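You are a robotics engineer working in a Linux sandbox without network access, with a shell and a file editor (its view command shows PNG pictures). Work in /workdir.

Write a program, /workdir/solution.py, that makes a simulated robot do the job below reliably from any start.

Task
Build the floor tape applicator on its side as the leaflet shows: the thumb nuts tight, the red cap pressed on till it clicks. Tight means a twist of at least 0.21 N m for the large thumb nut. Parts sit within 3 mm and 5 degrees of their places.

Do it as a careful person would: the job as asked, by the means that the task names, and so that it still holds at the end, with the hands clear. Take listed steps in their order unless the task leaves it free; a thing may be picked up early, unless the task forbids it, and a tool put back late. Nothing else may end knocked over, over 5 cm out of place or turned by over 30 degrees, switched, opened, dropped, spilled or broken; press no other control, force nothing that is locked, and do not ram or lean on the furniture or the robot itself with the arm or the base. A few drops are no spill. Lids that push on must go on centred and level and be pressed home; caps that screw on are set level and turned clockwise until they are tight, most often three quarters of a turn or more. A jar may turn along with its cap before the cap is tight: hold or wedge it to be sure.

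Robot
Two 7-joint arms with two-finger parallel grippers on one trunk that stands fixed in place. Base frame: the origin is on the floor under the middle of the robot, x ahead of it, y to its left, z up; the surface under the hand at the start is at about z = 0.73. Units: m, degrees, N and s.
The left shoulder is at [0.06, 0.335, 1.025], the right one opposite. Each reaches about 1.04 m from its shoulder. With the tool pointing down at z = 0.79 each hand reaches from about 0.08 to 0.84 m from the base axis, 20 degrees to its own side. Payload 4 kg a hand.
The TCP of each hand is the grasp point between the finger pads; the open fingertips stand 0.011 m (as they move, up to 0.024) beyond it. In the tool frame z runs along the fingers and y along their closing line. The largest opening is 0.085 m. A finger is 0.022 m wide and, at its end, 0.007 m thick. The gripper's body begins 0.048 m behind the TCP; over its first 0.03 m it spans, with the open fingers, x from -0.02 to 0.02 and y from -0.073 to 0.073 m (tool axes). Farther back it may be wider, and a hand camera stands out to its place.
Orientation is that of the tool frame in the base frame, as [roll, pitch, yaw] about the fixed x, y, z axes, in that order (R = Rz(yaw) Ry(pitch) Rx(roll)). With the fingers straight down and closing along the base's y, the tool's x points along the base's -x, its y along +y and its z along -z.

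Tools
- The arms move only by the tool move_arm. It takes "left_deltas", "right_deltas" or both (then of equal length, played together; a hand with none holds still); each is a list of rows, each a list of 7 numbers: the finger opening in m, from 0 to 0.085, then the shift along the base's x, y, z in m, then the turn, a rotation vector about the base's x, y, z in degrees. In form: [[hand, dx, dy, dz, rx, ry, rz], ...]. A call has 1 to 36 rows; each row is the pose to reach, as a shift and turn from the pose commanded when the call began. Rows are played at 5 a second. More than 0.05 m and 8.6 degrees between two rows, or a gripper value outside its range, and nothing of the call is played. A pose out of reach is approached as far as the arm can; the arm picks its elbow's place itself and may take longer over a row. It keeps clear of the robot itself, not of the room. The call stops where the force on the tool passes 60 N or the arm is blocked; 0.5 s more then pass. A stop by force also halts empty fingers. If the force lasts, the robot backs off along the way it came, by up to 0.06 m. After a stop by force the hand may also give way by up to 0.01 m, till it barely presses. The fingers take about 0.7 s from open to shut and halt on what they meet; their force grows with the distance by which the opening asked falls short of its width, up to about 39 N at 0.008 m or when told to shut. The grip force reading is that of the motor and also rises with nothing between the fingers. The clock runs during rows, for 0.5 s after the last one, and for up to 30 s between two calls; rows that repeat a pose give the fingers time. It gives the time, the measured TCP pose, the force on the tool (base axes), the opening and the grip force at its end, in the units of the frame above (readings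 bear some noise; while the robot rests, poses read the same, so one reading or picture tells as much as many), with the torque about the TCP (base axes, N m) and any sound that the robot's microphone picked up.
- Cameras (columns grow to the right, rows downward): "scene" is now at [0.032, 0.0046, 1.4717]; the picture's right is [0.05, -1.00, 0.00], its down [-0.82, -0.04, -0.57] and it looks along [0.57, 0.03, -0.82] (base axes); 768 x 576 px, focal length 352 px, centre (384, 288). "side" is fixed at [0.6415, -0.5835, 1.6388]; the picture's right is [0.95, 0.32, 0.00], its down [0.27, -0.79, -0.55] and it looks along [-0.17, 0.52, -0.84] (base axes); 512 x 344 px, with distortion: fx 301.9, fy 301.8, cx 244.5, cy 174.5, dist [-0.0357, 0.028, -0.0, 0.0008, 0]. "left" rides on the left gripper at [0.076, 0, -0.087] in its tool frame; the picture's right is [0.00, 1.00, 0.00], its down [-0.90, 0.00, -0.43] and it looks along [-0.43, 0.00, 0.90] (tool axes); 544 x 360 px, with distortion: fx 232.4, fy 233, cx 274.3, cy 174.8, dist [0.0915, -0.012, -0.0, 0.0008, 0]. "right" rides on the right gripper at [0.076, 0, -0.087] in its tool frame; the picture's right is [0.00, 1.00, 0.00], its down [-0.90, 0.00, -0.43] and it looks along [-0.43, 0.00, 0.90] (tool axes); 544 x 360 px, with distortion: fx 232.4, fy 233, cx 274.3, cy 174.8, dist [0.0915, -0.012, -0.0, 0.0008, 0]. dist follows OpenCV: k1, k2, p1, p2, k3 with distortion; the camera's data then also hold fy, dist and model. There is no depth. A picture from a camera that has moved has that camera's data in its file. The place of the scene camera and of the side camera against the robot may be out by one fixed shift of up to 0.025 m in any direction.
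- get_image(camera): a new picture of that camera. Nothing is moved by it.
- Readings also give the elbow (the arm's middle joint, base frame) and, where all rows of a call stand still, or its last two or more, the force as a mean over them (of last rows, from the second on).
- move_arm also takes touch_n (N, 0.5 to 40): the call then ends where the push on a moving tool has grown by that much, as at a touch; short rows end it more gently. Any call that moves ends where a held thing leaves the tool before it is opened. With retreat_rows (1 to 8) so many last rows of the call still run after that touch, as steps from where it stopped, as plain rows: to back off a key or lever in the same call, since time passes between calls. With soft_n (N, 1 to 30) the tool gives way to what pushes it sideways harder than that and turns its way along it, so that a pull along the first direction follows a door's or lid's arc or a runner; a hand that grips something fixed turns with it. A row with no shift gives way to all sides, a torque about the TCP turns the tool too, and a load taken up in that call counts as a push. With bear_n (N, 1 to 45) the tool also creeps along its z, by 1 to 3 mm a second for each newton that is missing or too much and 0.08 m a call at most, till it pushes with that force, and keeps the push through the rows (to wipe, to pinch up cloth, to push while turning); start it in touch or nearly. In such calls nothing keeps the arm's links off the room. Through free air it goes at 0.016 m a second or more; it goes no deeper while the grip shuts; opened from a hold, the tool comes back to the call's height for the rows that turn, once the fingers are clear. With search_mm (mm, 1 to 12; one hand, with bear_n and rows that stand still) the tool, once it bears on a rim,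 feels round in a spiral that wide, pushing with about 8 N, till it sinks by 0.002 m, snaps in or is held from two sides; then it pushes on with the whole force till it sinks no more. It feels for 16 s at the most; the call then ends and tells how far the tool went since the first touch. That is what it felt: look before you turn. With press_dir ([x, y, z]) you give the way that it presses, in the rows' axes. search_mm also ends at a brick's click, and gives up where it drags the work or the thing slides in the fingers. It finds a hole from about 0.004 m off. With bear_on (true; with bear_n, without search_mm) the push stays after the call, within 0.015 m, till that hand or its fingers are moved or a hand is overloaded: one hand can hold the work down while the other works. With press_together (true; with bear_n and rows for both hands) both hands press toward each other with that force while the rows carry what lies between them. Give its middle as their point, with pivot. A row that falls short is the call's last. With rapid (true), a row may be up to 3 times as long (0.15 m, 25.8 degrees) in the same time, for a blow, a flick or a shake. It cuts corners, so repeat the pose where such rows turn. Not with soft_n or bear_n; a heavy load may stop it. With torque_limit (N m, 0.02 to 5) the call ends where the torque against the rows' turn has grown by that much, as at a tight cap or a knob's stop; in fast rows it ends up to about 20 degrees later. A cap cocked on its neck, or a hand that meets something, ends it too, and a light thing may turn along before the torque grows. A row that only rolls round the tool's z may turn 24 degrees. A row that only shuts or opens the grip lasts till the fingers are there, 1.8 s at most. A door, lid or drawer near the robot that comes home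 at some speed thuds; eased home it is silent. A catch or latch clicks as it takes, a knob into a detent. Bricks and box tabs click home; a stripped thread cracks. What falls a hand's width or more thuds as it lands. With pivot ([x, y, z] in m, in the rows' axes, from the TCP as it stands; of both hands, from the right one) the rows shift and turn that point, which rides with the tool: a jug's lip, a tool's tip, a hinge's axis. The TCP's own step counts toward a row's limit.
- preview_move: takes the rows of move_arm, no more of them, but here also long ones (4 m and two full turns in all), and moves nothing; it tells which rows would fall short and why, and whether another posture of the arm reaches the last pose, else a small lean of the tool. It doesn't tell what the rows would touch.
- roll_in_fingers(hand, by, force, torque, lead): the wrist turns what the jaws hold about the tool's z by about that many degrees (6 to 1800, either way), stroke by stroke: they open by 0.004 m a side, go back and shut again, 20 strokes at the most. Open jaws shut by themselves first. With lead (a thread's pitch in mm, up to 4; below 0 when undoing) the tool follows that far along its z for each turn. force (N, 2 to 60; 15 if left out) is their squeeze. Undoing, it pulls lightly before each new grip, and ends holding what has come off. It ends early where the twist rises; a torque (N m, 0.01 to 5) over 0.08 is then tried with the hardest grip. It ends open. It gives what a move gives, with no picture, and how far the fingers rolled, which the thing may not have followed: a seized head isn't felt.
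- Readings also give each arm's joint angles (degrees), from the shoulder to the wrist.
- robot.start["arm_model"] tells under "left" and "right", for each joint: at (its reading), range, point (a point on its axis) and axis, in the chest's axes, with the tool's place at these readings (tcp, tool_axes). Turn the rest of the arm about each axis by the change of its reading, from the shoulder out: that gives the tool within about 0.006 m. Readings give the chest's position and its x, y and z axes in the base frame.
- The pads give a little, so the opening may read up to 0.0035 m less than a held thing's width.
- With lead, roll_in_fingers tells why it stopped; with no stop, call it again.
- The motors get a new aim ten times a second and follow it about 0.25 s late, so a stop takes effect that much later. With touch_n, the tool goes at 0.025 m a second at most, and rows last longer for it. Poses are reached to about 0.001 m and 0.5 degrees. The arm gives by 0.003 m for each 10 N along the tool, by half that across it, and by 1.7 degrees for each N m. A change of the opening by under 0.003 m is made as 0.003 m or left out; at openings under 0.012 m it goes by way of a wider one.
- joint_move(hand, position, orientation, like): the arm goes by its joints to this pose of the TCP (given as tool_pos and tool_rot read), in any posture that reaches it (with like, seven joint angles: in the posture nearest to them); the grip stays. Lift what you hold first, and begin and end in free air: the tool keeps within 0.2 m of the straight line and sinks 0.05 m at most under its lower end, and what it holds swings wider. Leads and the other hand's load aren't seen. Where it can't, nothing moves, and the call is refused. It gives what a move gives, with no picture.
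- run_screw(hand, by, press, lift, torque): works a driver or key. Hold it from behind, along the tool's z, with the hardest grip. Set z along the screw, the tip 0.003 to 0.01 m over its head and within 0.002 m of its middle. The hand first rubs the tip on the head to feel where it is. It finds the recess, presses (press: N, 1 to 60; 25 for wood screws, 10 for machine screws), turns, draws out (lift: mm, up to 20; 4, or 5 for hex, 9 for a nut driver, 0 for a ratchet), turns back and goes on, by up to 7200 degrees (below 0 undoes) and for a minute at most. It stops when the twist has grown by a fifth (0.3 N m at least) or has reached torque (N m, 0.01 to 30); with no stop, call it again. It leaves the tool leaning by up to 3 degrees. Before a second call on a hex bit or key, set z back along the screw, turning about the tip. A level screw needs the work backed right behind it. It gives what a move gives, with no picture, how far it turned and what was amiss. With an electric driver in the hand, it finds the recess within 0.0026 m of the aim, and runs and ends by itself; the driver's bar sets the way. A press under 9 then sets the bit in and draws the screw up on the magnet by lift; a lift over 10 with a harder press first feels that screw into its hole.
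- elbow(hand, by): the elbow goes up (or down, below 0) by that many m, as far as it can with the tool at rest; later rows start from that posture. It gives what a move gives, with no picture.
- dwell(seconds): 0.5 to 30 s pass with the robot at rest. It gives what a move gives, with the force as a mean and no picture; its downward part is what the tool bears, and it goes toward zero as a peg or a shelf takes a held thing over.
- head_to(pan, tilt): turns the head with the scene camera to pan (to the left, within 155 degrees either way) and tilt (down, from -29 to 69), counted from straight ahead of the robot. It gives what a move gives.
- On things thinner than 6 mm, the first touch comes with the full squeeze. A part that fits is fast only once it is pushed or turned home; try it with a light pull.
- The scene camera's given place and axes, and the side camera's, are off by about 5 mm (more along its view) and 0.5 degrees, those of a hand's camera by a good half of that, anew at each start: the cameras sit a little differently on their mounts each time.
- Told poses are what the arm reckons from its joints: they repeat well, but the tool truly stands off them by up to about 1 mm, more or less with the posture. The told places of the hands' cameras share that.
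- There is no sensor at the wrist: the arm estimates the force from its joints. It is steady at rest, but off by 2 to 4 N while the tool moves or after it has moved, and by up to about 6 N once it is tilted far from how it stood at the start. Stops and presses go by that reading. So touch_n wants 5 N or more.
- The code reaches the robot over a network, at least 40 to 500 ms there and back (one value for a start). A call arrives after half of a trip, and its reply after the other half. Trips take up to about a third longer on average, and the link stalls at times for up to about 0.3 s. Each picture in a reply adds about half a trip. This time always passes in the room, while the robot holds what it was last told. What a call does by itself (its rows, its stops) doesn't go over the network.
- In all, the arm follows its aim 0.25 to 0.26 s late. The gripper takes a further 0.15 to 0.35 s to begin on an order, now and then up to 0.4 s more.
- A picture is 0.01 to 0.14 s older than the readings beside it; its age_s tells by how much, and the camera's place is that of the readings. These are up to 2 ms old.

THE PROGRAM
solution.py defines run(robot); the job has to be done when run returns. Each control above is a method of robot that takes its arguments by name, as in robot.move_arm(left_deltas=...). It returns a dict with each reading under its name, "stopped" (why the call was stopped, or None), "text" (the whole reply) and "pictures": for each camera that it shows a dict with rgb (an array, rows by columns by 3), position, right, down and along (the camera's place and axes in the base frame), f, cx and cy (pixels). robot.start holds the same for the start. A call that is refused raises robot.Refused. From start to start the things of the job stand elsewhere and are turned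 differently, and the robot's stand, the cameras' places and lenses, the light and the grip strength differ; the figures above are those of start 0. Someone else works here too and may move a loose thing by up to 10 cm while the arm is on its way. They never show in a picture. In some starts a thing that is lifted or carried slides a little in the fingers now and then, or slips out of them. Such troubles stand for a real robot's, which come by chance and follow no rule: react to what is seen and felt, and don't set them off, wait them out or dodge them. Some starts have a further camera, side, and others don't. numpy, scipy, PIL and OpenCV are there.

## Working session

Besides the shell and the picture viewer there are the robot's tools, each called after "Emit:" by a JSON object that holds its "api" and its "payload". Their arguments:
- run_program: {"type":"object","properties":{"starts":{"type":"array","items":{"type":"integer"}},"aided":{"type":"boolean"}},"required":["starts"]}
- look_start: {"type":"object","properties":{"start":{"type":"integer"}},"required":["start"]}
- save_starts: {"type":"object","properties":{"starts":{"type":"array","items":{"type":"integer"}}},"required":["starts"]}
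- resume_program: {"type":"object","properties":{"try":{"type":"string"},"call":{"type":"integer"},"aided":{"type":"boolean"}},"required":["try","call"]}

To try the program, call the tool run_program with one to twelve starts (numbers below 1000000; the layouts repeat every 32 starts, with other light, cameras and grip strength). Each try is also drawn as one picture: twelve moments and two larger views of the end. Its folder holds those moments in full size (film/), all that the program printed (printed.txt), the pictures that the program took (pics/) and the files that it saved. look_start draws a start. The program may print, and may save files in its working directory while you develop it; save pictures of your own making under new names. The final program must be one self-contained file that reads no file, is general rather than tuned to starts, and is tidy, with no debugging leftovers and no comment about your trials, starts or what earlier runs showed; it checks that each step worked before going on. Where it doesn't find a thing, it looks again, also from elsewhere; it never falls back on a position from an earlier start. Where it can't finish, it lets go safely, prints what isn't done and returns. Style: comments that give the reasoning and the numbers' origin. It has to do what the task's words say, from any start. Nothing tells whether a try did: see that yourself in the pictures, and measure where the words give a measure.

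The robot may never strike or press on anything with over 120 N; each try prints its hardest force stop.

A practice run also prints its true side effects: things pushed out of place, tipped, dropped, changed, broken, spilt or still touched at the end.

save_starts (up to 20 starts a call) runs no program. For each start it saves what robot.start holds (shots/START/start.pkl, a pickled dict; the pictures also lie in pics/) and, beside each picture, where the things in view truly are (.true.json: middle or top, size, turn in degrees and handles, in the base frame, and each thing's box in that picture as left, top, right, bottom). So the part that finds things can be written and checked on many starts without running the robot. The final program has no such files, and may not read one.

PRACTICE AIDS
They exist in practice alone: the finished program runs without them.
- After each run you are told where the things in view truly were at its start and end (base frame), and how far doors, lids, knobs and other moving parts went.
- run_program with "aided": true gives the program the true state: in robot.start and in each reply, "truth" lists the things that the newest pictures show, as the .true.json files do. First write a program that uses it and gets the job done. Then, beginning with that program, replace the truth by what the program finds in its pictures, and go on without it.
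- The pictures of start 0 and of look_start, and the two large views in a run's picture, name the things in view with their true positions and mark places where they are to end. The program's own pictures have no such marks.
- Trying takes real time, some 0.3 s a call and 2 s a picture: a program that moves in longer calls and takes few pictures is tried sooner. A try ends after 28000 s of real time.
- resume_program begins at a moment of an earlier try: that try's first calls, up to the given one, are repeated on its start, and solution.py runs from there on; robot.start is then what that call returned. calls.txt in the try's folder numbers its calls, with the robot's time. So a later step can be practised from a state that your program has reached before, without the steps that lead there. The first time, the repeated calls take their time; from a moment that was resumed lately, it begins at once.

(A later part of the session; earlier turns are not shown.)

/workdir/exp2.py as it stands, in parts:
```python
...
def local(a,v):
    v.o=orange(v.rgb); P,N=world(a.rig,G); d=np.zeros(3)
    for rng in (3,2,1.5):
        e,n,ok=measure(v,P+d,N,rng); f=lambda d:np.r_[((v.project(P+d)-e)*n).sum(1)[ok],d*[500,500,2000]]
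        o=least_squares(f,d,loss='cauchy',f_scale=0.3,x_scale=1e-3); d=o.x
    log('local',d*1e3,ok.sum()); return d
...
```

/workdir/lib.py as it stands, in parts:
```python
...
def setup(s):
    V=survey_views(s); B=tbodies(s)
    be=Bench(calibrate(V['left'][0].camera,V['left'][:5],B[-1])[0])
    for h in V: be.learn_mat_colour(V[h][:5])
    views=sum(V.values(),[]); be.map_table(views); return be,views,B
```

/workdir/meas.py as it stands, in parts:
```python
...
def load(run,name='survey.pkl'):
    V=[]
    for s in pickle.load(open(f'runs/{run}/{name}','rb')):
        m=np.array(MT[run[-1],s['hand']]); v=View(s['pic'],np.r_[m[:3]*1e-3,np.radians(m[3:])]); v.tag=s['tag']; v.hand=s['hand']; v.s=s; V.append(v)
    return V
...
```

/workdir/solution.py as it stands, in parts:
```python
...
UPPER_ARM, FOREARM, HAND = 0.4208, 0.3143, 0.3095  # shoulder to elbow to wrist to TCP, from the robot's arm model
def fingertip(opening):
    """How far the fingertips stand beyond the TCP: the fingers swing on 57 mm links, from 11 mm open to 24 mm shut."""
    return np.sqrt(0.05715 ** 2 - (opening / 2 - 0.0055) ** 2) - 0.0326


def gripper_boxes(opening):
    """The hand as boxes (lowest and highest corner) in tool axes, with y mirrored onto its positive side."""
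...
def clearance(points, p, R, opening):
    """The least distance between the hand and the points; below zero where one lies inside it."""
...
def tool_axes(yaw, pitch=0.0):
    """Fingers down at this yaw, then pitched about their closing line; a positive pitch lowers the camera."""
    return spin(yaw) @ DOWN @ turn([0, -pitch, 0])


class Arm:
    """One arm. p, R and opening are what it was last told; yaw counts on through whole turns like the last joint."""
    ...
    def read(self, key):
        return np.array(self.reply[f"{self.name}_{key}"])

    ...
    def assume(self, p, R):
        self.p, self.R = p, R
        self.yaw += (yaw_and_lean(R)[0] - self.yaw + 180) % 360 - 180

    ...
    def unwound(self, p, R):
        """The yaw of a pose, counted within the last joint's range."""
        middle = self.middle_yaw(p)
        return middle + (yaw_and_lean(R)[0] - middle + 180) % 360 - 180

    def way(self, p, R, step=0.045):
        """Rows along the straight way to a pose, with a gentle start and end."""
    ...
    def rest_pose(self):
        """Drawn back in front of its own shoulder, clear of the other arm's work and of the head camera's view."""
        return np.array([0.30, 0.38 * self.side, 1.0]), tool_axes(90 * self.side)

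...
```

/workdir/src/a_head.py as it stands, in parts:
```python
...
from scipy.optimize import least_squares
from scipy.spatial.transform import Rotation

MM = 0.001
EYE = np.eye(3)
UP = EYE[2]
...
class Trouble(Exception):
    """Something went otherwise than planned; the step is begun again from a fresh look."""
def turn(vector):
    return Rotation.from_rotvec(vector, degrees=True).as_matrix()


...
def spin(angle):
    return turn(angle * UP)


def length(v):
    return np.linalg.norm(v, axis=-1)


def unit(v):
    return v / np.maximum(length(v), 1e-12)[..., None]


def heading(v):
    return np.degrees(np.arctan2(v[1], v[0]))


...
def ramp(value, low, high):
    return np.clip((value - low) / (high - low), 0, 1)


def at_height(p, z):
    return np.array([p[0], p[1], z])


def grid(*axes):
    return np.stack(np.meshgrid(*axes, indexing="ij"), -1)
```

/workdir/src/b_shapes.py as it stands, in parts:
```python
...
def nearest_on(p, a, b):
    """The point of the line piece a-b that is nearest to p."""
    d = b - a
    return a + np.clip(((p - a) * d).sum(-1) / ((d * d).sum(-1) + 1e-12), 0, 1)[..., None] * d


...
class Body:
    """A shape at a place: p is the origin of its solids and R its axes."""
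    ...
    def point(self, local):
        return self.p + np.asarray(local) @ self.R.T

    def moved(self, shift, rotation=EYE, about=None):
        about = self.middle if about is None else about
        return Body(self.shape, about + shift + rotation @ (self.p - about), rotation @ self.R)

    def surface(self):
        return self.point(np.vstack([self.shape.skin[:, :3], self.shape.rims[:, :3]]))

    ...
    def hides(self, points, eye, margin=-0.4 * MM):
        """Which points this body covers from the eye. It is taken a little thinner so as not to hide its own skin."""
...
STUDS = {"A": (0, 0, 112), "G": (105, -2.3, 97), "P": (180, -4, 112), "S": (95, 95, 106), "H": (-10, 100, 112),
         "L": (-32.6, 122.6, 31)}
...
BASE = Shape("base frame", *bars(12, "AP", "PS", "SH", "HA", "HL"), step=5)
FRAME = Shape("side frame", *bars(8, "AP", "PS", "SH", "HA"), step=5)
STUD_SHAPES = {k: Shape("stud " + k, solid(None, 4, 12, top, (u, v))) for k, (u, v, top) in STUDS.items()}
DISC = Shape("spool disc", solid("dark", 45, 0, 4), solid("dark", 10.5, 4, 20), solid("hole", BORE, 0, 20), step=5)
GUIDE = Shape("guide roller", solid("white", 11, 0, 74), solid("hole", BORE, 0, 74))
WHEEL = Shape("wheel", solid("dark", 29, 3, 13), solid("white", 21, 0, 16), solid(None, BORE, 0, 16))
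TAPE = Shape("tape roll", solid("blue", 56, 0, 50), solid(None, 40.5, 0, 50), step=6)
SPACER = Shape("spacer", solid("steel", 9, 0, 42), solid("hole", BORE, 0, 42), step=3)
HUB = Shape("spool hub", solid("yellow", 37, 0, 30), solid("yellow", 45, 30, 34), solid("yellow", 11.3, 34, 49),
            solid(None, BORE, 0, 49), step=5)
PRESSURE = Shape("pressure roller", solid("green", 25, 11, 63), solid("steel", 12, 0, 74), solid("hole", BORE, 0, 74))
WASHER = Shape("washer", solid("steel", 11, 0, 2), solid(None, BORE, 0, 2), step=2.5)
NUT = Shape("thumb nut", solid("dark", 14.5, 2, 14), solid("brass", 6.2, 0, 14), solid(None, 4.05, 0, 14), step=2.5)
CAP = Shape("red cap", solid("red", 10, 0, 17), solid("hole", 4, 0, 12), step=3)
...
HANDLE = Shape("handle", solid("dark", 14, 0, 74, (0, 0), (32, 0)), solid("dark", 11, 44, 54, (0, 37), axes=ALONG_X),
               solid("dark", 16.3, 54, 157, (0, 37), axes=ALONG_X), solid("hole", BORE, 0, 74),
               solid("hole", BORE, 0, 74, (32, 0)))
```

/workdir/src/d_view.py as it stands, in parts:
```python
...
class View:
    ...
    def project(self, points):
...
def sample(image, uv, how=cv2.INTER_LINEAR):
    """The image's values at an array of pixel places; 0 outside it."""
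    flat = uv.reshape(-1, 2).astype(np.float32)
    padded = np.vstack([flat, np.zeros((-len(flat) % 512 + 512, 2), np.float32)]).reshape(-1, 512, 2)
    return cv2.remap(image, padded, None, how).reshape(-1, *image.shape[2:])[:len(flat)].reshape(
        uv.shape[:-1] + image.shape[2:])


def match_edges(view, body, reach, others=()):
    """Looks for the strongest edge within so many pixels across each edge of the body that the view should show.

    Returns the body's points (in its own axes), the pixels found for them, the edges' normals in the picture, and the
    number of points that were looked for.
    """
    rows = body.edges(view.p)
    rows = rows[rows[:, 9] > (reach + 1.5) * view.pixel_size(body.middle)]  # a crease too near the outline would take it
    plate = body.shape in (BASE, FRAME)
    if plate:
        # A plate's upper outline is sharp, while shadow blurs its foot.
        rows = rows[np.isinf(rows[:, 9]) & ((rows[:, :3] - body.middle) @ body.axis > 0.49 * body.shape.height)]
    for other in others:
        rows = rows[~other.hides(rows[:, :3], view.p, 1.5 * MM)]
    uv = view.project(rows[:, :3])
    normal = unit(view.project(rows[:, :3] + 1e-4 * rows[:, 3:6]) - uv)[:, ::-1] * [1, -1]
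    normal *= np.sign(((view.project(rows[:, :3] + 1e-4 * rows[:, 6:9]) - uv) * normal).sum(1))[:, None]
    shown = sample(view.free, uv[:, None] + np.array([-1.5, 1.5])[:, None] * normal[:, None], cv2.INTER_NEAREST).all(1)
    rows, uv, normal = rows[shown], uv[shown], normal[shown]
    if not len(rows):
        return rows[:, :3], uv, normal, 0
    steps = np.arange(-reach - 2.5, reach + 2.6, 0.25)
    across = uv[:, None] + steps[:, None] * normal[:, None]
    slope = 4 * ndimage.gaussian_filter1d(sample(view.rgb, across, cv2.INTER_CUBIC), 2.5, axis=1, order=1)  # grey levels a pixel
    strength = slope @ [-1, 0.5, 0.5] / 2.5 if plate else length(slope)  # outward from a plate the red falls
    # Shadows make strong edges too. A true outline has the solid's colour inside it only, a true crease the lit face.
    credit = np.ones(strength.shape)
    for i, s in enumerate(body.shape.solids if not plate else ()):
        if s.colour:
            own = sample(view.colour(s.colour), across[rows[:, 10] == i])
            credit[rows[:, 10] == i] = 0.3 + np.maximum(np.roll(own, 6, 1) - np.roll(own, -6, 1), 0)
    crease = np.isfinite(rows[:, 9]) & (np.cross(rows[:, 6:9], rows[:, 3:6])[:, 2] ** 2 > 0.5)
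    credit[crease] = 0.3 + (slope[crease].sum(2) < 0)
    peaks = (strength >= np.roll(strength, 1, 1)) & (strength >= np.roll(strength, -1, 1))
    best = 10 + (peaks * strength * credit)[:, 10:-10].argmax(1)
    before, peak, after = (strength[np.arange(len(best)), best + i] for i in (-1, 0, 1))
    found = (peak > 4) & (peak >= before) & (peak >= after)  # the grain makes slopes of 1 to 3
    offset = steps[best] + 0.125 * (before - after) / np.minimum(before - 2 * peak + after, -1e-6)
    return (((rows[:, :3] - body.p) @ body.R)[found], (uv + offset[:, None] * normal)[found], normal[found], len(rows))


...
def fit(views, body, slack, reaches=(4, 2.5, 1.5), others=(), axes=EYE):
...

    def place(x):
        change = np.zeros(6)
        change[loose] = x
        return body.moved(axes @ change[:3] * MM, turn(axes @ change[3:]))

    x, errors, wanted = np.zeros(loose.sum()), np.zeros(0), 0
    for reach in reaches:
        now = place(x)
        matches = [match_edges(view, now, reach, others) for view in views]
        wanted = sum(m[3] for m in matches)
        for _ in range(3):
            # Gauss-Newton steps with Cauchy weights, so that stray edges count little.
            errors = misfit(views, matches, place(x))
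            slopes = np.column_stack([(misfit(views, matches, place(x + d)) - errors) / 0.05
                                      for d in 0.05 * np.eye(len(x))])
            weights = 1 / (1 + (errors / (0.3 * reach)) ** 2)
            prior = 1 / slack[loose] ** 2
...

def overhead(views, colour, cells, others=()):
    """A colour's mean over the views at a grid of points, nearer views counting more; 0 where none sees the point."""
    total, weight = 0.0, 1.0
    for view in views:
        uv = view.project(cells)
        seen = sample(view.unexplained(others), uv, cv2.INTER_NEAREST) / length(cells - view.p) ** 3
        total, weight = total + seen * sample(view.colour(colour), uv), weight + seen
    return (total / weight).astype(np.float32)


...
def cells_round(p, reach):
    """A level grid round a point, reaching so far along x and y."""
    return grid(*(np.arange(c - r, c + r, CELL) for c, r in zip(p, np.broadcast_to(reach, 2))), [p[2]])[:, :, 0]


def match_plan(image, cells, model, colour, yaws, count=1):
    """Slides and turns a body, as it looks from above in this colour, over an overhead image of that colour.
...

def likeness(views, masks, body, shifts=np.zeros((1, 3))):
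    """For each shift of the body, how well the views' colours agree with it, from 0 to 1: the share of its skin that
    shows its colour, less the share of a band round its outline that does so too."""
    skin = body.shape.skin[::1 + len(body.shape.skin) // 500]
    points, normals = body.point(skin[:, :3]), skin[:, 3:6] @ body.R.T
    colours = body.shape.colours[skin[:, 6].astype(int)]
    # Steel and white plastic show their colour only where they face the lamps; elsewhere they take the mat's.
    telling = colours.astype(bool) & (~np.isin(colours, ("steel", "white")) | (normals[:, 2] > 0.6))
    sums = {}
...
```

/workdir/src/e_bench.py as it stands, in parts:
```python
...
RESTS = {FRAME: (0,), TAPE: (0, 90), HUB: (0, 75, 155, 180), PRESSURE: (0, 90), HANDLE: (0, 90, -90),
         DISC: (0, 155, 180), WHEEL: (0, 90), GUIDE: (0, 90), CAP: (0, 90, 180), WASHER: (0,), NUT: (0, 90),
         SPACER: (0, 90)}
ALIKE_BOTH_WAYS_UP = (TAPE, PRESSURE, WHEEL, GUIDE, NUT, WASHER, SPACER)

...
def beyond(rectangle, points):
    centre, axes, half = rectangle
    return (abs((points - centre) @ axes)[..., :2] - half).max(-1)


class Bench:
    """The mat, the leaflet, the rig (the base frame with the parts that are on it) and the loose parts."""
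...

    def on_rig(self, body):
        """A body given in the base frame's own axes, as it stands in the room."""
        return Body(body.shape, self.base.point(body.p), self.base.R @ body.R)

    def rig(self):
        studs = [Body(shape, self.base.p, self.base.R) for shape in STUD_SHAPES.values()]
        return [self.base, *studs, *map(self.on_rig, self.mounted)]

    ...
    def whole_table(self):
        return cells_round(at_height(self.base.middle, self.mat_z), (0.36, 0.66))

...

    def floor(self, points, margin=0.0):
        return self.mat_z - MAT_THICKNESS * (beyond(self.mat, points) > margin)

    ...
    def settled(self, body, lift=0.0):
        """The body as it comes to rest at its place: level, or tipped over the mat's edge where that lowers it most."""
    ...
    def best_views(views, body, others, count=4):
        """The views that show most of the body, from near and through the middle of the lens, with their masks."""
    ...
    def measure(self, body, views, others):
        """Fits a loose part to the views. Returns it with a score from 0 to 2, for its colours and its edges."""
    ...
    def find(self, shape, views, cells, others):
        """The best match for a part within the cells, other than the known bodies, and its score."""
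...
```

```bash
cd /workdir
cat > build.sh <<'E'
cd /workdir; cat src/[a-g]_*.py > final.py; cat final.py dev.py $1 > solution.py; python3 -c "import solution" && rm -f log.txt
E
chmod +x build.sh
python3 - <<'E'
s=open('src/d_view.py').read()
s=s.replace('''    Returns the body's points (in its own axes), the pixels found for them, the edges' normals in the picture, and the
    number of points that were looked for.
''','''    Returns a row for each point that was looked for: the point, the pixel found for it (or NaN) and the edge's normal.
''')
s=s.replace('''        return rows[:, :3], uv, normal, 0
''','''        return np.zeros((0, 7))
''')
a=s.index("    return (((rows[:, :3] - body.p)"); b=s.index("def overhead")
s=s[:a]+'''    return np.column_stack([rows[:, :3], uv + np.where(found, offset, np.nan)[:, None] * normal, normal])


def edge_errors(views, bodies, reach, others=()):
    """Matches the edges of bodies that move as one. Returns a function that gives the errors in pixels for any place of
    the first body, and the number of points looked for."""
    matches = [np.vstack([match_edges(view, body, reach, [o for o in (*bodies, *others) if o is not body])
                          for body in bodies]) for view in views]
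    wanted = sum(map(len, matches))
    matches = [rows[np.isfinite(rows[:, 3])] for rows in matches]

    def errors(moved):
        return np.concatenate([((view.project(moved.point(bodies[0].local(rows[:, :3]))) - rows[:, 3:5]) * rows[:, 5:]).sum(1)
                               for view, rows in zip(views, matches)])

    return errors, wanted


def fit(views, body, slack, reaches=(4, 2.5, 1.5), others=(), axes=EYE, riders=()):
    """Moves a body, with the riders that are given in its own axes, until their edges lie on those in the views.

    slack: how far it may be expected to shift along (mm) and turn about (degrees) the given axes; 0 holds it fixed.
    Returns the body and the share of the edge points that lie within 0.7 px of an edge in the picture.
    """
    slack = np.array(slack, float)
    loose = slack > 0
    prior = 1 / slack[loose] ** 2

    def place(x):
        change = np.zeros(6)
        change[loose] = x
        return body.moved(axes @ change[:3] * MM, turn(axes @ change[3:]))

    x = np.zeros(loose.sum())
    for reach in reaches:
        errors_at, wanted = edge_errors(views, [place(x), *map(place(x).carry, riders)], reach, others)
        for _ in range(3):
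            # Gauss-Newton steps with Cauchy weights, so that stray edges count little.
            errors = errors_at(place(x))
            slopes = np.column_stack([(errors_at(place(x + d)) - errors) / 0.05 for d in 0.05 * np.eye(len(x))])
            weights = 1 / (1 + (errors / (0.3 * reach)) ** 2)
            x = x - np.linalg.solve(slopes.T @ (weights[:, None] * slopes) + np.diag(prior),
                                    slopes.T @ (weights * errors) + prior * x)
    return place(x), (abs(errors) < 0.7).sum() / max(wanted, 20)


'''+s[b:]
a=s.index("        now = place(x)\n        matches = [match_edges(view, now, reach) for"); b=s.index("def likeness")
s=s[:a]+'''        errors_at, wanted = edge_errors(views, [place(x)], reach)
        result = least_squares(lambda x: np.append(errors_at(place(x)), x / 50), x, loss="soft_l1", f_scale=0.4)
        x = result.x
    return place(x), (abs(result.fun) < 0.7).sum() / max(wanted, 100)


'''+s[b:]
s=s.replace('''    for other in others:
        rows = rows[~other.hides(rows[:, :3], view.p, 1.5 * MM)]
''','''    for other in others:
        # What touches the body is taken a little thinner, what passes in front of it a little thicker.
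        ahead = rows[:, :3] + 0.004 * unit(view.p - rows[:, :3])
        rows = rows[~other.hides(ahead, view.p, 1.2 * MM)]
''').replace("        # What touches the body is taken a little thinner, what passes in front of it a little thicker.\n","        # Others are taken a little thicker, to keep off their edges, but not so that they hide what lies on them.\n")
open('src/d_view.py','w').write(s)

s=open('src/b_shapes.py').read()
s=s.replace('''    def moved(self''','''    def local(self, points):
        return (points - self.p) @ self.R

    def carry(self, body):
        """A body that is given in this one's axes, as it stands in the room."""
        return Body(body.shape, self.point(body.p), self.R @ body.R)

    def moved(self''')
open('src/b_shapes.py','w').write(s)

s=open('src/e_bench.py').read()
a=s.index('    def on_rig'); b=s.index('    def rig(')
s=s[:a]+s[b:]
s=s.replace("map(self.on_rig, self.mounted)","map(self.base.carry, self.mounted)")
s=s.replace("def floor(self, points, margin=0.0):","def floor(self, points, margin=0.0):")
s+='''
    def refresh(self, views, near, reach):
        """Measures the loose parts within reach of a point anew. One that isn't where it was is looked for within the
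        10 cm that it may have been moved, and forgotten if it isn't there either."""
        gone = []
        for body in [body for body in self.loose if length(body.middle - near) < reach + body.shape.reach]:
            others = self.bodies(but=body)
            shown, masks = self.best_views(views, body, others)
            uv = [view.project(body.point(body.shape.skin[:, :3])) for view in shown]
            if any(sample(mask, where, cv2.INTER_NEAREST).mean() > 0.5 for mask, where in zip(masks, uv)):
                self.loose.remove(body)
                again, score = self.measure(body, views, others)
                (self.loose if score > FOUND else gone).append(again if score > FOUND else body)
        for body in sorted(gone, key=lambda body: list(RESTS).index(body.shape)):
            self.add_found(body.shape, views, cells_round(body.middle, 0.12 + body.shape.reach))

    def add_found(self, shape, views, cells):
        body, score = self.find(shape, views, cells, self.bodies())
        if score > FOUND:
            self.loose.append(body)
        return score > FOUND

    def track(self, views, others=()):
        """Measures the rig anew: it stands loose on the mat and may have been nudged or moved."""
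        others = [*others, *(body for body in self.loose if length(body.middle - self.base.middle) < 0.25)]
        riders = [Body(shape, np.zeros(3)) for shape in STUD_SHAPES.values()]
        others += map(self.base.carry, riders)
        riders = [body for body in self.mounted if body.shape not in (TAPE, NUT, CAP, SPACER)]
        others += [self.base.carry(body) for body in self.mounted if body not in riders]
        base = Body(BASE, at_height(self.base.p, self.mat_z), self.base.R)
        base, score = fit(views, base, (4, 4, 0.3, 0, 0, 2), (6, 3, 1.5), others, riders=riders)
        if score < 0.45:
            top = base.carry(next((body for body in riders if body.shape is FRAME), Body(BASE, np.zeros(3))))
            cells = cells_round(top.middle + top.shape.height / 2 * UP, 0.25)
            image = overhead(views, "orange", cells, [body for body in self.loose if body.shape is FRAME])
            guess = match_plan(image, cells, top, "orange", range(-45, 46, 2))[0][0]
            base, score = fit(views, Body(BASE, at_height(guess.p, self.mat_z), guess.R), (6, 6, 0.3, 0, 0, 3),
                              (8, 5, 3, 1.5), riders=riders)
        if score < 0.45:
            raise Trouble("the base frame can't be made out")
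        self.base = base
        return score
'''
s=s.replace("ALIKE_BOTH_WAYS_UP = (","FOUND = 0.75  # parts score 0.85 to 1.9, stray shadows and edges about 0.6\nALIKE_BOTH_WAYS_UP = (")
open('src/e_bench.py','w').write(s)
E
cat > src/f_plan.py <<'E'


# ----------------------------------------------------------------------------------------------------------------------
# Choosing a grip
# ----------------------------------------------------------------------------------------------------------------------

# In mm and the part's axes: the point midway between the pads, how far the fingertips reach past it, the width there,
# the heights between which the pads find hold, the height that the fingers must keep above, and the hand's yaw.
Grip = namedtuple("Grip", "point depth width low high ledge yaw", defaults=(-999, 0))
GRIPS = {
    DISC: [Grip((0, 0, 13), 7, 21, 4, 20, 5.5)],
    GUIDE: [Grip((0, 0, 61), 12, 22, 0, 74)],
    WHEEL: [Grip((0, 0, 8), 6, 58, 3, 13)],
    TAPE: [Grip((0, 47.3, 45), 6, 15.5, 0, 50)],  # by its wall, as the roll is wider than the hand opens
    SPACER: [Grip((0, 0, 31), 10, 18, 0, 42)],
    HUB: [Grip((0, 0, 42), 6, 22.6, 34, 49, 35.5)],
    PRESSURE: [Grip((0, 0, 52), 11, 50, 11, 63)],
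    HANDLE: [Grip((25, 0, 61), 12, 28, 0, 74, yaw=yaw) for yaw in (0, 180)],  # as near its weight as the flats allow
    # Between the rollers and between the sticks that it lies on.
    FRAME: [Grip((*uv, 4), 8, 28.4, 0, 8, yaw=yaw + back) for *uv, yaw in ((62, -1.4, -1.3), (50, 97.1, -2.7))
            for back in (0, 180)],
    WASHER: [Grip((0, 0, 1), 4, 22, 0, 2)],
    NUT: [Grip((0, 0, 8), 6, 29, 2, 14)],
    CAP: [Grip((0, 0, 9), 6, 20, 0, 15)]}
PITCHES = (0, -12, 12, -24, 24, -36, -48, -60, 36, 125, -140)  # the last two turn over a part that stands on its head
PLAY = 0.006  # between each open finger and the part: four times what the pictures may err by
Plan = namedtuple("Plan", "cost arm grip part held goal")  # held: the part in tool axes


def hand_for(body, held):
    """The hand's pose that brings the held part to where the body is."""
    R = body.R @ held.R.T
    return body.p - R @ held.p, R


def in_hand(body, p, R):
    return Body(body.shape, (body.p - p) @ R, R.T @ body.R)


def from_hand(held, p, R):
    return Body(held.shape, p + R @ held.p, R @ held.R)


def hand_corners(p, R, opening):
    corners = np.vstack([grid(*box.T).reshape(-1, 3) for box in gripper_boxes(opening)])
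    return p + np.vstack([corners, corners * [1, -1, 1]]) @ R.T


def lookalikes(body, flips=True):
    """The body in all turns that make no difference to it, beginning with its y level."""
    if body.shape in (HANDLE, FRAME):
        return [body]
    level = heading(np.cross(UP, body.axis) @ body.R) - 90
    ways = [EYE, turn([0, 180, 0])][:1 + (flips and body.shape in ALIKE_BOTH_WAYS_UP)]
    bodies = [body.moved(0, body.R @ spin(level) @ way @ spin(yaw) @ body.R.T) for way in ways for yaw in range(0, 360, 15)]
    return [body for body in bodies if len(ways) == 1 or body.axis[2] > -0.5]


def points_near(bodies, p, reach=0.3):
    points = np.vstack([np.zeros((0, 3))] + [body.surface() for body in bodies])
    return points[length((points - p)[:, :2]) < reach]


class Planner:
    """Rates poses of the hand. Costs are about 1 for a thing worth avoiding and infinite for what can't be done."""

    def __init__(self, bench):
        self.bench = bench

    def floor_gap(self, p, R, width):
        corners = hand_corners(p, R, width)
        return (corners[:, 2] - self.bench.floor(corners, 0.003)).min()

    def ease(self, arm, p, R):
        """The cost of a pose to the arm. The wrist stays over the table, as a wall may stand beside it."""
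        strain, wrist = arm.strain(p, R), p - HAND * R[:, 2]
        if strain > 1 or beyond(self.bench.table, np.array([self.bench.table[0][0], wrist[1], 0])) > -0.07:
            return np.inf
        return 2 * strain ** 2 + 0.5 * strain

    @staticmethod
    def room(points, p, R, opening):
        """The cost of what stands near the hand on its way down."""
        points = points[length(nearest_on(points, p, p - HAND * R[:, 2]) - points) < 0.13]
        gap = min(clearance(points, p + height * UP, R, opening) for height in (0, 0.015, 0.035))
        return np.inf if gap < 0.0015 else 2 * ramp(gap, 0.014, 0.0015) ** 2

    def hold(self, part, grip, pitch):
        """The part in tool axes for this grip, with the hand raised off the floor, and the cost of a shallow hold."""
        width, R = grip.width * MM, part.R @ tool_axes(grip.yaw, pitch)
        p = part.point(np.array(grip.point) * MM) - (fingertip(width) - grip.depth * MM) * R[:, 2]
        p = p + max(0, grip.ledge * MM - part.local(hand_corners(p, R, width))[:, 2].min()) * part.axis
        rise = UP - R[2, 1] * R[:, 1]  # sliding along the pads keeps the part between them
        margin = 0.0002 if part.shape is WASHER and self.bench.floor(part.p) > part.p[2] - 0.003 else 0.0015
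        p = p + max(0, margin - self.floor_gap(p, R, width)) * rise / rise[2]
        line = (part.point(np.linspace((*grip.point[:2], grip.low), (*grip.point[:2], grip.high), 40) * MM) - p) @ R
        height = grip.high - grip.low
        touching = height * ((abs(line[:, 0]) < 0.009) & (abs(line[:, 2] - fingertip(width) + 0.0185) < 0.0185)).mean()
        return in_hand(part, p, R), np.inf if touching < min(4, 0.6 * height) else 2 * (1 - min(touching / min(height, 11), 1))

    def taking(self, arm, part, grip, pitch, points, refused):
        """The cheapest way to take the part at this pitch: (cost, the part as turned for it, the part in tool axes)."""
        best = (np.inf, None, None)
        for body in lookalikes(part):
            R = body.R @ tool_axes(grip.yaw, pitch)
            if R[2, 2] > -0.3 or abs(R[2, 1]) > 0.3:
                continue
            held, cost = self.hold(body, grip, pitch)
            p = hand_for(body, held)[0]
            cost += self.ease(arm, p, R) + 2 * abs(R[2, 1]) + abs(arm.unwound(p, R) - arm.yaw) / 1000
            cost += sum(1.5 * ramp(abs(R[:, 1] @ axes[:, 1]), 0.7, 0.95) for place, axes in refused if length(place - p) < 0.02)
            if cost < best[0]:
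                cost += self.room(points, p, R, grip.width * MM + 2 * PLAY)
                best = min(best, (cost, body, held), key=lambda way: way[0])
        return best

    def release_height(self, goal, held, width):
        """How far above the goal the hand has to let go: the stud must keep off the palm, the fingertips off what lies
        under the part."""
        stack = [body for body in self.bench.rig() if self.under(body, goal)]
        points, (p, R), height = points_near(stack, goal.p, 0.12), hand_for(goal, held), 0.0
        while height < 0.06:
            gap = min(self.floor_gap(p + height * UP, R, width), *(clearance(points, p + height * UP, R, opening)
                                                                   for opening in (width, width + 0.008)))
            if gap > 0.0008:
                break
            height += 0.0015 - gap
        return height

    @staticmethod
    def under(body, goal):
        return body.shape in (BASE, FRAME) or length((body.middle - goal.p)[:2]) < 0.003

    def placing(self, arm, held, width, goals, part=None):
        """The cheapest of the goals for a part that is held so: (cost, goal). Goals come with costs of their own."""
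        best = (np.inf, None)
        for own, place in goals:
            points = points_near([body for body in self.bench.bodies(but=part) if not self.under(body, place)], place.p)
            inward = unit(at_height(self.bench.base.middle - place.p, 0))
            for goal in lookalikes(place, flips=False):
                p, R = hand_for(goal, held)
                # With the camera toward the rig's middle, the picture shows most of it.
                cost = own + self.ease(arm, p, R) + 0.15 * (1 - R[:, 0] @ inward) + abs(arm.unwound(p, R) - arm.yaw) / 1000
                if cost < best[0] and R[2, 2] < -0.3 and abs(R[2, 1]) < 0.3:
                    drop = self.release_height(goal, held, width)
                    stud = goal.p[2] - self.bench.mat_z > 0.011 and abs(goal.axis[2]) > 0.99
                    cost += self.room(points, p + drop * UP, R, width + 0.008)
                    cost += np.inf if drop > (0.042 if stud and goal.shape in (DISC, WHEEL) else 0.012) else drop / 0.08
                    best = min(best, (cost, goal), key=lambda way: way[0])
        return best

    def plan(self, arms, parts, goals, refused):
        """The cheapest way for one of the arms to bring one of the parts to one of the goals."""
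        best = Plan(np.inf, *[None] * 5)
        for pitch in PITCHES:
            for part in parts:
                points = points_near(self.bench.bodies(but=part), part.middle)
                for arm in arms:
                    for grip in GRIPS[part.shape]:
                        cost = abs(pitch) % 120 / 40 + 0.2 * arm.parked + 0.3 * length(part.middle - arm.shoulder)
                        if cost > best.cost or (pitch and part.shape is TAPE):
                            continue
                        take, body, held = self.taking(arm, part, grip, pitch, points, refused)
                        if cost + take < best.cost:
                            place, goal = self.placing(arm, held, grip.width * MM, goals, part)
                            if cost + take + place < best.cost:
                                best = Plan(cost + take + place, arm, grip, (part, body), held, goal)
        return best

    def spare_places(self, shape, part=None):
        """Goals on bare mat near the rig, where a part can be stood up or left for the other hand. A part on its head
        has to go by way of its side."""
        bench = self.bench
        cells, bare = (array[::8, ::8] for array in bench.bare)
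        points = points_near(bench.bodies(but=part), bench.base.middle, 0.6)[::4, :2]
        free = np.minimum(bare + 0.015, cKDTree(points).query(cells[..., :2])[0]) - shape.reach
        cost = np.where(free > 0.02, 2 * ramp(free, 0.07, 0.02) + 3 * length((cells - bench.base.middle)[..., :2]), np.inf)
        goals = []
        for _ in range(3):
            spot = cells.reshape(-1, 3)[cost.argmin()]
            if np.isfinite(cost.min()):
                ways = [(0, spin(yaw)) for yaw in range(0, 360, 360 if shape not in (HANDLE, FRAME) else 45)]
                if part is not None and part.axis[2] < -0.5 and shape not in ALIKE_BOTH_WAYS_UP:
                    ways += [(1, spin(yaw) @ turn([0, 90, 0])) for yaw in range(0, 360, 45)]
                goals += [(own, bench.settled(Body(shape, spot - R @ shape.middle, R))) for own, R in ways]
            cost[length(cells - spot) < 0.1] = np.inf
        return goals
E
sed -i 's/^from scipy.spatial.transform import Rotation/from scipy.spatial import cKDTree\nfrom scipy.spatial.transform import Rotation/' src/a_head.py
cat > t22.py <<'E'
from lib import *
import sys
class Rb: pass
def mkarms(s):
    r=Rb(); r.start=pickle.load(open(f'shots/{s}/start.pkl','rb')); A=[Arm(r,n) for n in('left','right')]
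    for a in A: a.assume(*a.rest_pose()); a.yaw=90*a.side; a.parked=True
    return A
STEPS=[(DISC,'S',12),(GUIDE,'G',12),(WHEEL,'A',12),(TAPE,'S',16),(SPACER,'A',28),(HUB,'S',36),(WHEEL,'A',70),(HANDLE,'H',12),(PRESSURE,'P',12),(FRAME,'A',86),(WASHER,'A',94),(WASHER,'P',94),(WASHER,'H',94),(CAP,'S',94),(NUT,'A',96),(NUT,'P',96),(NUT,'H',96)]
for s in map(int,sys.argv[1:]):
    be,views,B=setup(s); A=mkarms(s); P=Planner(be)
    for sh in RESTS:
        for _ in range(sum(st[0] is sh for st in STEPS)): be.add_found(sh,views,be.whole_table())
    for sh,st,z in STEPS:
        t0=time.time(); loc=Body(sh,np.array([*STUDS[st][:2],z])*MM,spin(135*(sh is HANDLE)))
        parts=[b for b in be.loose if b.shape is sh]
        if not parts: print(sh.name,'none'); be.mounted.append(loc); continue
        pl=P.plan(A,parts,[(0,be.base.carry(loc))],[]); tag=''
        if not np.isfinite(pl.cost): pl=P.plan(A,parts,P.spare_places(sh,parts[0]),[]); tag='SPARE'
        if np.isfinite(pl.cost):
            p,R=hand_for(pl.part[1],pl.held); q,Q=hand_for(pl.goal,pl.held)
            print(f'{sh.name:16s}{pl.cost:.2f} {pl.arm.name[0]} pick',(p*1e3).round(0),f'yaw {pl.arm.unwound(p,R):.0f} pitch {-np.degrees(np.arcsin(R[2,0])):.0f} st {pl.arm.strain(p,R):.1f}| put yaw {pl.arm.unwound(q,Q):.0f} pitch {-np.degrees(np.arcsin(Q[2,0])):.0f} st {pl.arm.strain(q,Q):.1f} drop {P.release_height(pl.goal,pl.held,pl.grip.width*MM)*1e3:.0f} {time.time()-t0:.1f}s',tag)
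            be.loose.remove(pl.part[0])
        else: print(sh.name,'NO PLAN',time.time()-t0)
        be.mounted.append(loc)
E
export OMP_NUM_THREADS=1; (python3 t22.py 9 > v/o1.txt 2>&1 & python3 t22.py 8 > v/o2.txt 2>&1; wait); cat v/o1.txt v/o2.txt
```

```text
spool disc      1.14 r pick [ 527. -282.  769.] yaw 75 pitch -0 st 0.0| put yaw 300 pitch -0 st 0.0 drop 17 0.9s 
guide roller    0.83 l pick [ 363. -291.  812.] yaw 90 pitch -12 st 0.0| put yaw 180 pitch -12 st 0.0 drop 0 0.2s 
wheel           0.82 l pick [642. 276. 760.] yaw 90 pitch -0 st 0.0| put yaw 105 pitch -0 st 0.0 drop 32 0.9s 
tape roll       1.06 r pick [ 392. -492.  802.] yaw 240 pitch -0 st 0.0| put yaw 300 pitch -0 st 0.0 drop 0 0.1s 
spacer          0.46 l pick [643. 163. 783.] yaw 77 pitch 1 st 0.0| put yaw 105 pitch 0 st 0.0 drop 0 0.1s 
spool hub       0.92 r pick [ 527. -406.  799.] yaw 60 pitch -0 st 0.0| put yaw 300 pitch -0 st 0.0 drop 0 0.3s 
wheel           0.47 l pick [603. 371. 760.] yaw 150 pitch -0 st 0.0| put yaw 105 pitch -0 st 0.0 drop 0 0.1s 
handle          0.59 l pick [523. 360. 812.] yaw 270 pitch 0 st 0.0| put yaw 45 pitch 0 st 0.0 drop 0 0.0s 
pressure roller 0.55 l pick [ 434. -197.  801.] yaw 90 pitch -0 st 0.0| put yaw 225 pitch -0 st 0.0 drop 0 0.1s 
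side frame      0.39 l pick [446. 329. 767.] yaw 88 pitch -0 st 0.0| put yaw 88 pitch -0 st 0.0 drop 0 0.1s 
washer          0.59 l pick [618. -45. 768.] yaw 90 pitch -0 st 0.1| put yaw 105 pitch -0 st 0.0 drop 5 0.5s 
washer          0.97 r pick [ 619. -155.  768.] yaw 105 pitch -0 st 0.0| put yaw 210 pitch -0 st 0.0 drop 5 1.2s 
washer          1.09 l pick [ 615. -102.  768.] yaw 15 pitch 12 st 0.1| put yaw 75 pitch 12 st 0.0 drop 6 2.2s 
red cap         2.82 r pick [ 680. -404.  753.] yaw 90 pitch -55 st 0.5| put yaw 225 pitch 35 st 0.0 drop 3 1.1s SPARE
thumb nut       0.75 r pick [ 603. -430.  765.] yaw 60 pitch -0 st 0.0| put yaw 120 pitch -0 st 0.0 drop 0 0.5s 
thumb nut       0.87 r pick [ 617. -290.  765.] yaw 75 pitch -0 st 0.0| put yaw 210 pitch -0 st 0.0 drop 0 0.5s 
thumb nut       0.85 l pick [ 572. -125.  765.] yaw 105 pitch -0 st 0.3| put yaw 90 pitch -0 st 0.0 drop 0 0.5s 
spool disc      1.19 r pick [ 679. -330.  768.] yaw 67 pitch 0 st 0.0| put yaw 90 pitch -0 st 0.0 drop 17 0.9s 
guide roller    0.83 r pick [ 519. -320.  812.] yaw 72 pitch -0 st 0.0| put yaw 180 pitch 0 st 0.0 drop 0 0.1s 
wheel           1.35 l pick [750. 321. 764.] yaw 165 pitch -12 st 0.0| put yaw 105 pitch -12 st 0.0 drop 30 1.5s 
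tape roll       0.94 r pick [ 462. -417.  804.] yaw 60 pitch -0 st 0.0| put yaw 315 pitch -0 st 0.0 drop 0 0.1s 
spacer          1.11 l pick [738.  18. 785.] yaw 120 pitch -24 st 0.0| put yaw 105 pitch -24 st 0.0 drop 0 0.3s 
spool hub       0.96 r pick [ 679. -456.  801.] yaw 60 pitch -0 st 0.0| put yaw 90 pitch -0 st 0.0 drop 0 0.3s 
wheel           1.07 l pick [790. 223. 764.] yaw 165 pitch -12 st 0.1| put yaw 105 pitch -12 st 0.0 drop 0 0.2s 
handle          0.75 l pick [673. 310. 814.] yaw 270 pitch 0 st 0.0| put yaw 45 pitch 0 st 0.1 drop 0 0.1s 
pressure roller 0.85 r pick [ 542. -251.  803.] yaw 75 pitch -0 st 0.0| put yaw 225 pitch -0 st 0.0 drop 0 0.2s 
side frame      0.41 l pick [497. 267. 769.] yaw 89 pitch 0 st 0.0| put yaw 89 pitch -0 st 0.0 drop 0 0.1s 
washer          1.29 r pick [ 765. -203.  770.] yaw 150 pitch -12 st 0.0| put yaw 120 pitch -12 st 0.0 drop 7 2.3s 
washer          1.40 r pick [ 765. -150.  770.] yaw 180 pitch -12 st 0.0| put yaw 225 pitch -12 st 0.0 drop 6 1.9s 
washer          1.94 r pick [761. -93. 769.] yaw 165 pitch -24 st 0.0| put yaw 135 pitch -24 st 0.0 drop 8 1.5s 
red cap         1.80 r pick [ 767. -466.  768.] yaw 175 pitch -6 st 0.4| put yaw 90 pitch -0 st 0.0 drop 0 0.6s 
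thumb nut       1.26 r pick [ 766. -399.  768.] yaw 135 pitch -12 st 0.0| put yaw 120 pitch -12 st 0.0 drop 0 1.1s 
thumb nut       1.43 r pick [732. -51. 768.] yaw 180 pitch -12 st 0.0| put yaw 210 pitch -12 st 0.0 drop 0 1.4s 
thumb nut       1.96 r pick [ 767. -322.  768.] yaw 59 pitch 12 st 0.2| put yaw 90 pitch 12 st 0.0 drop 0 0.4s 
```

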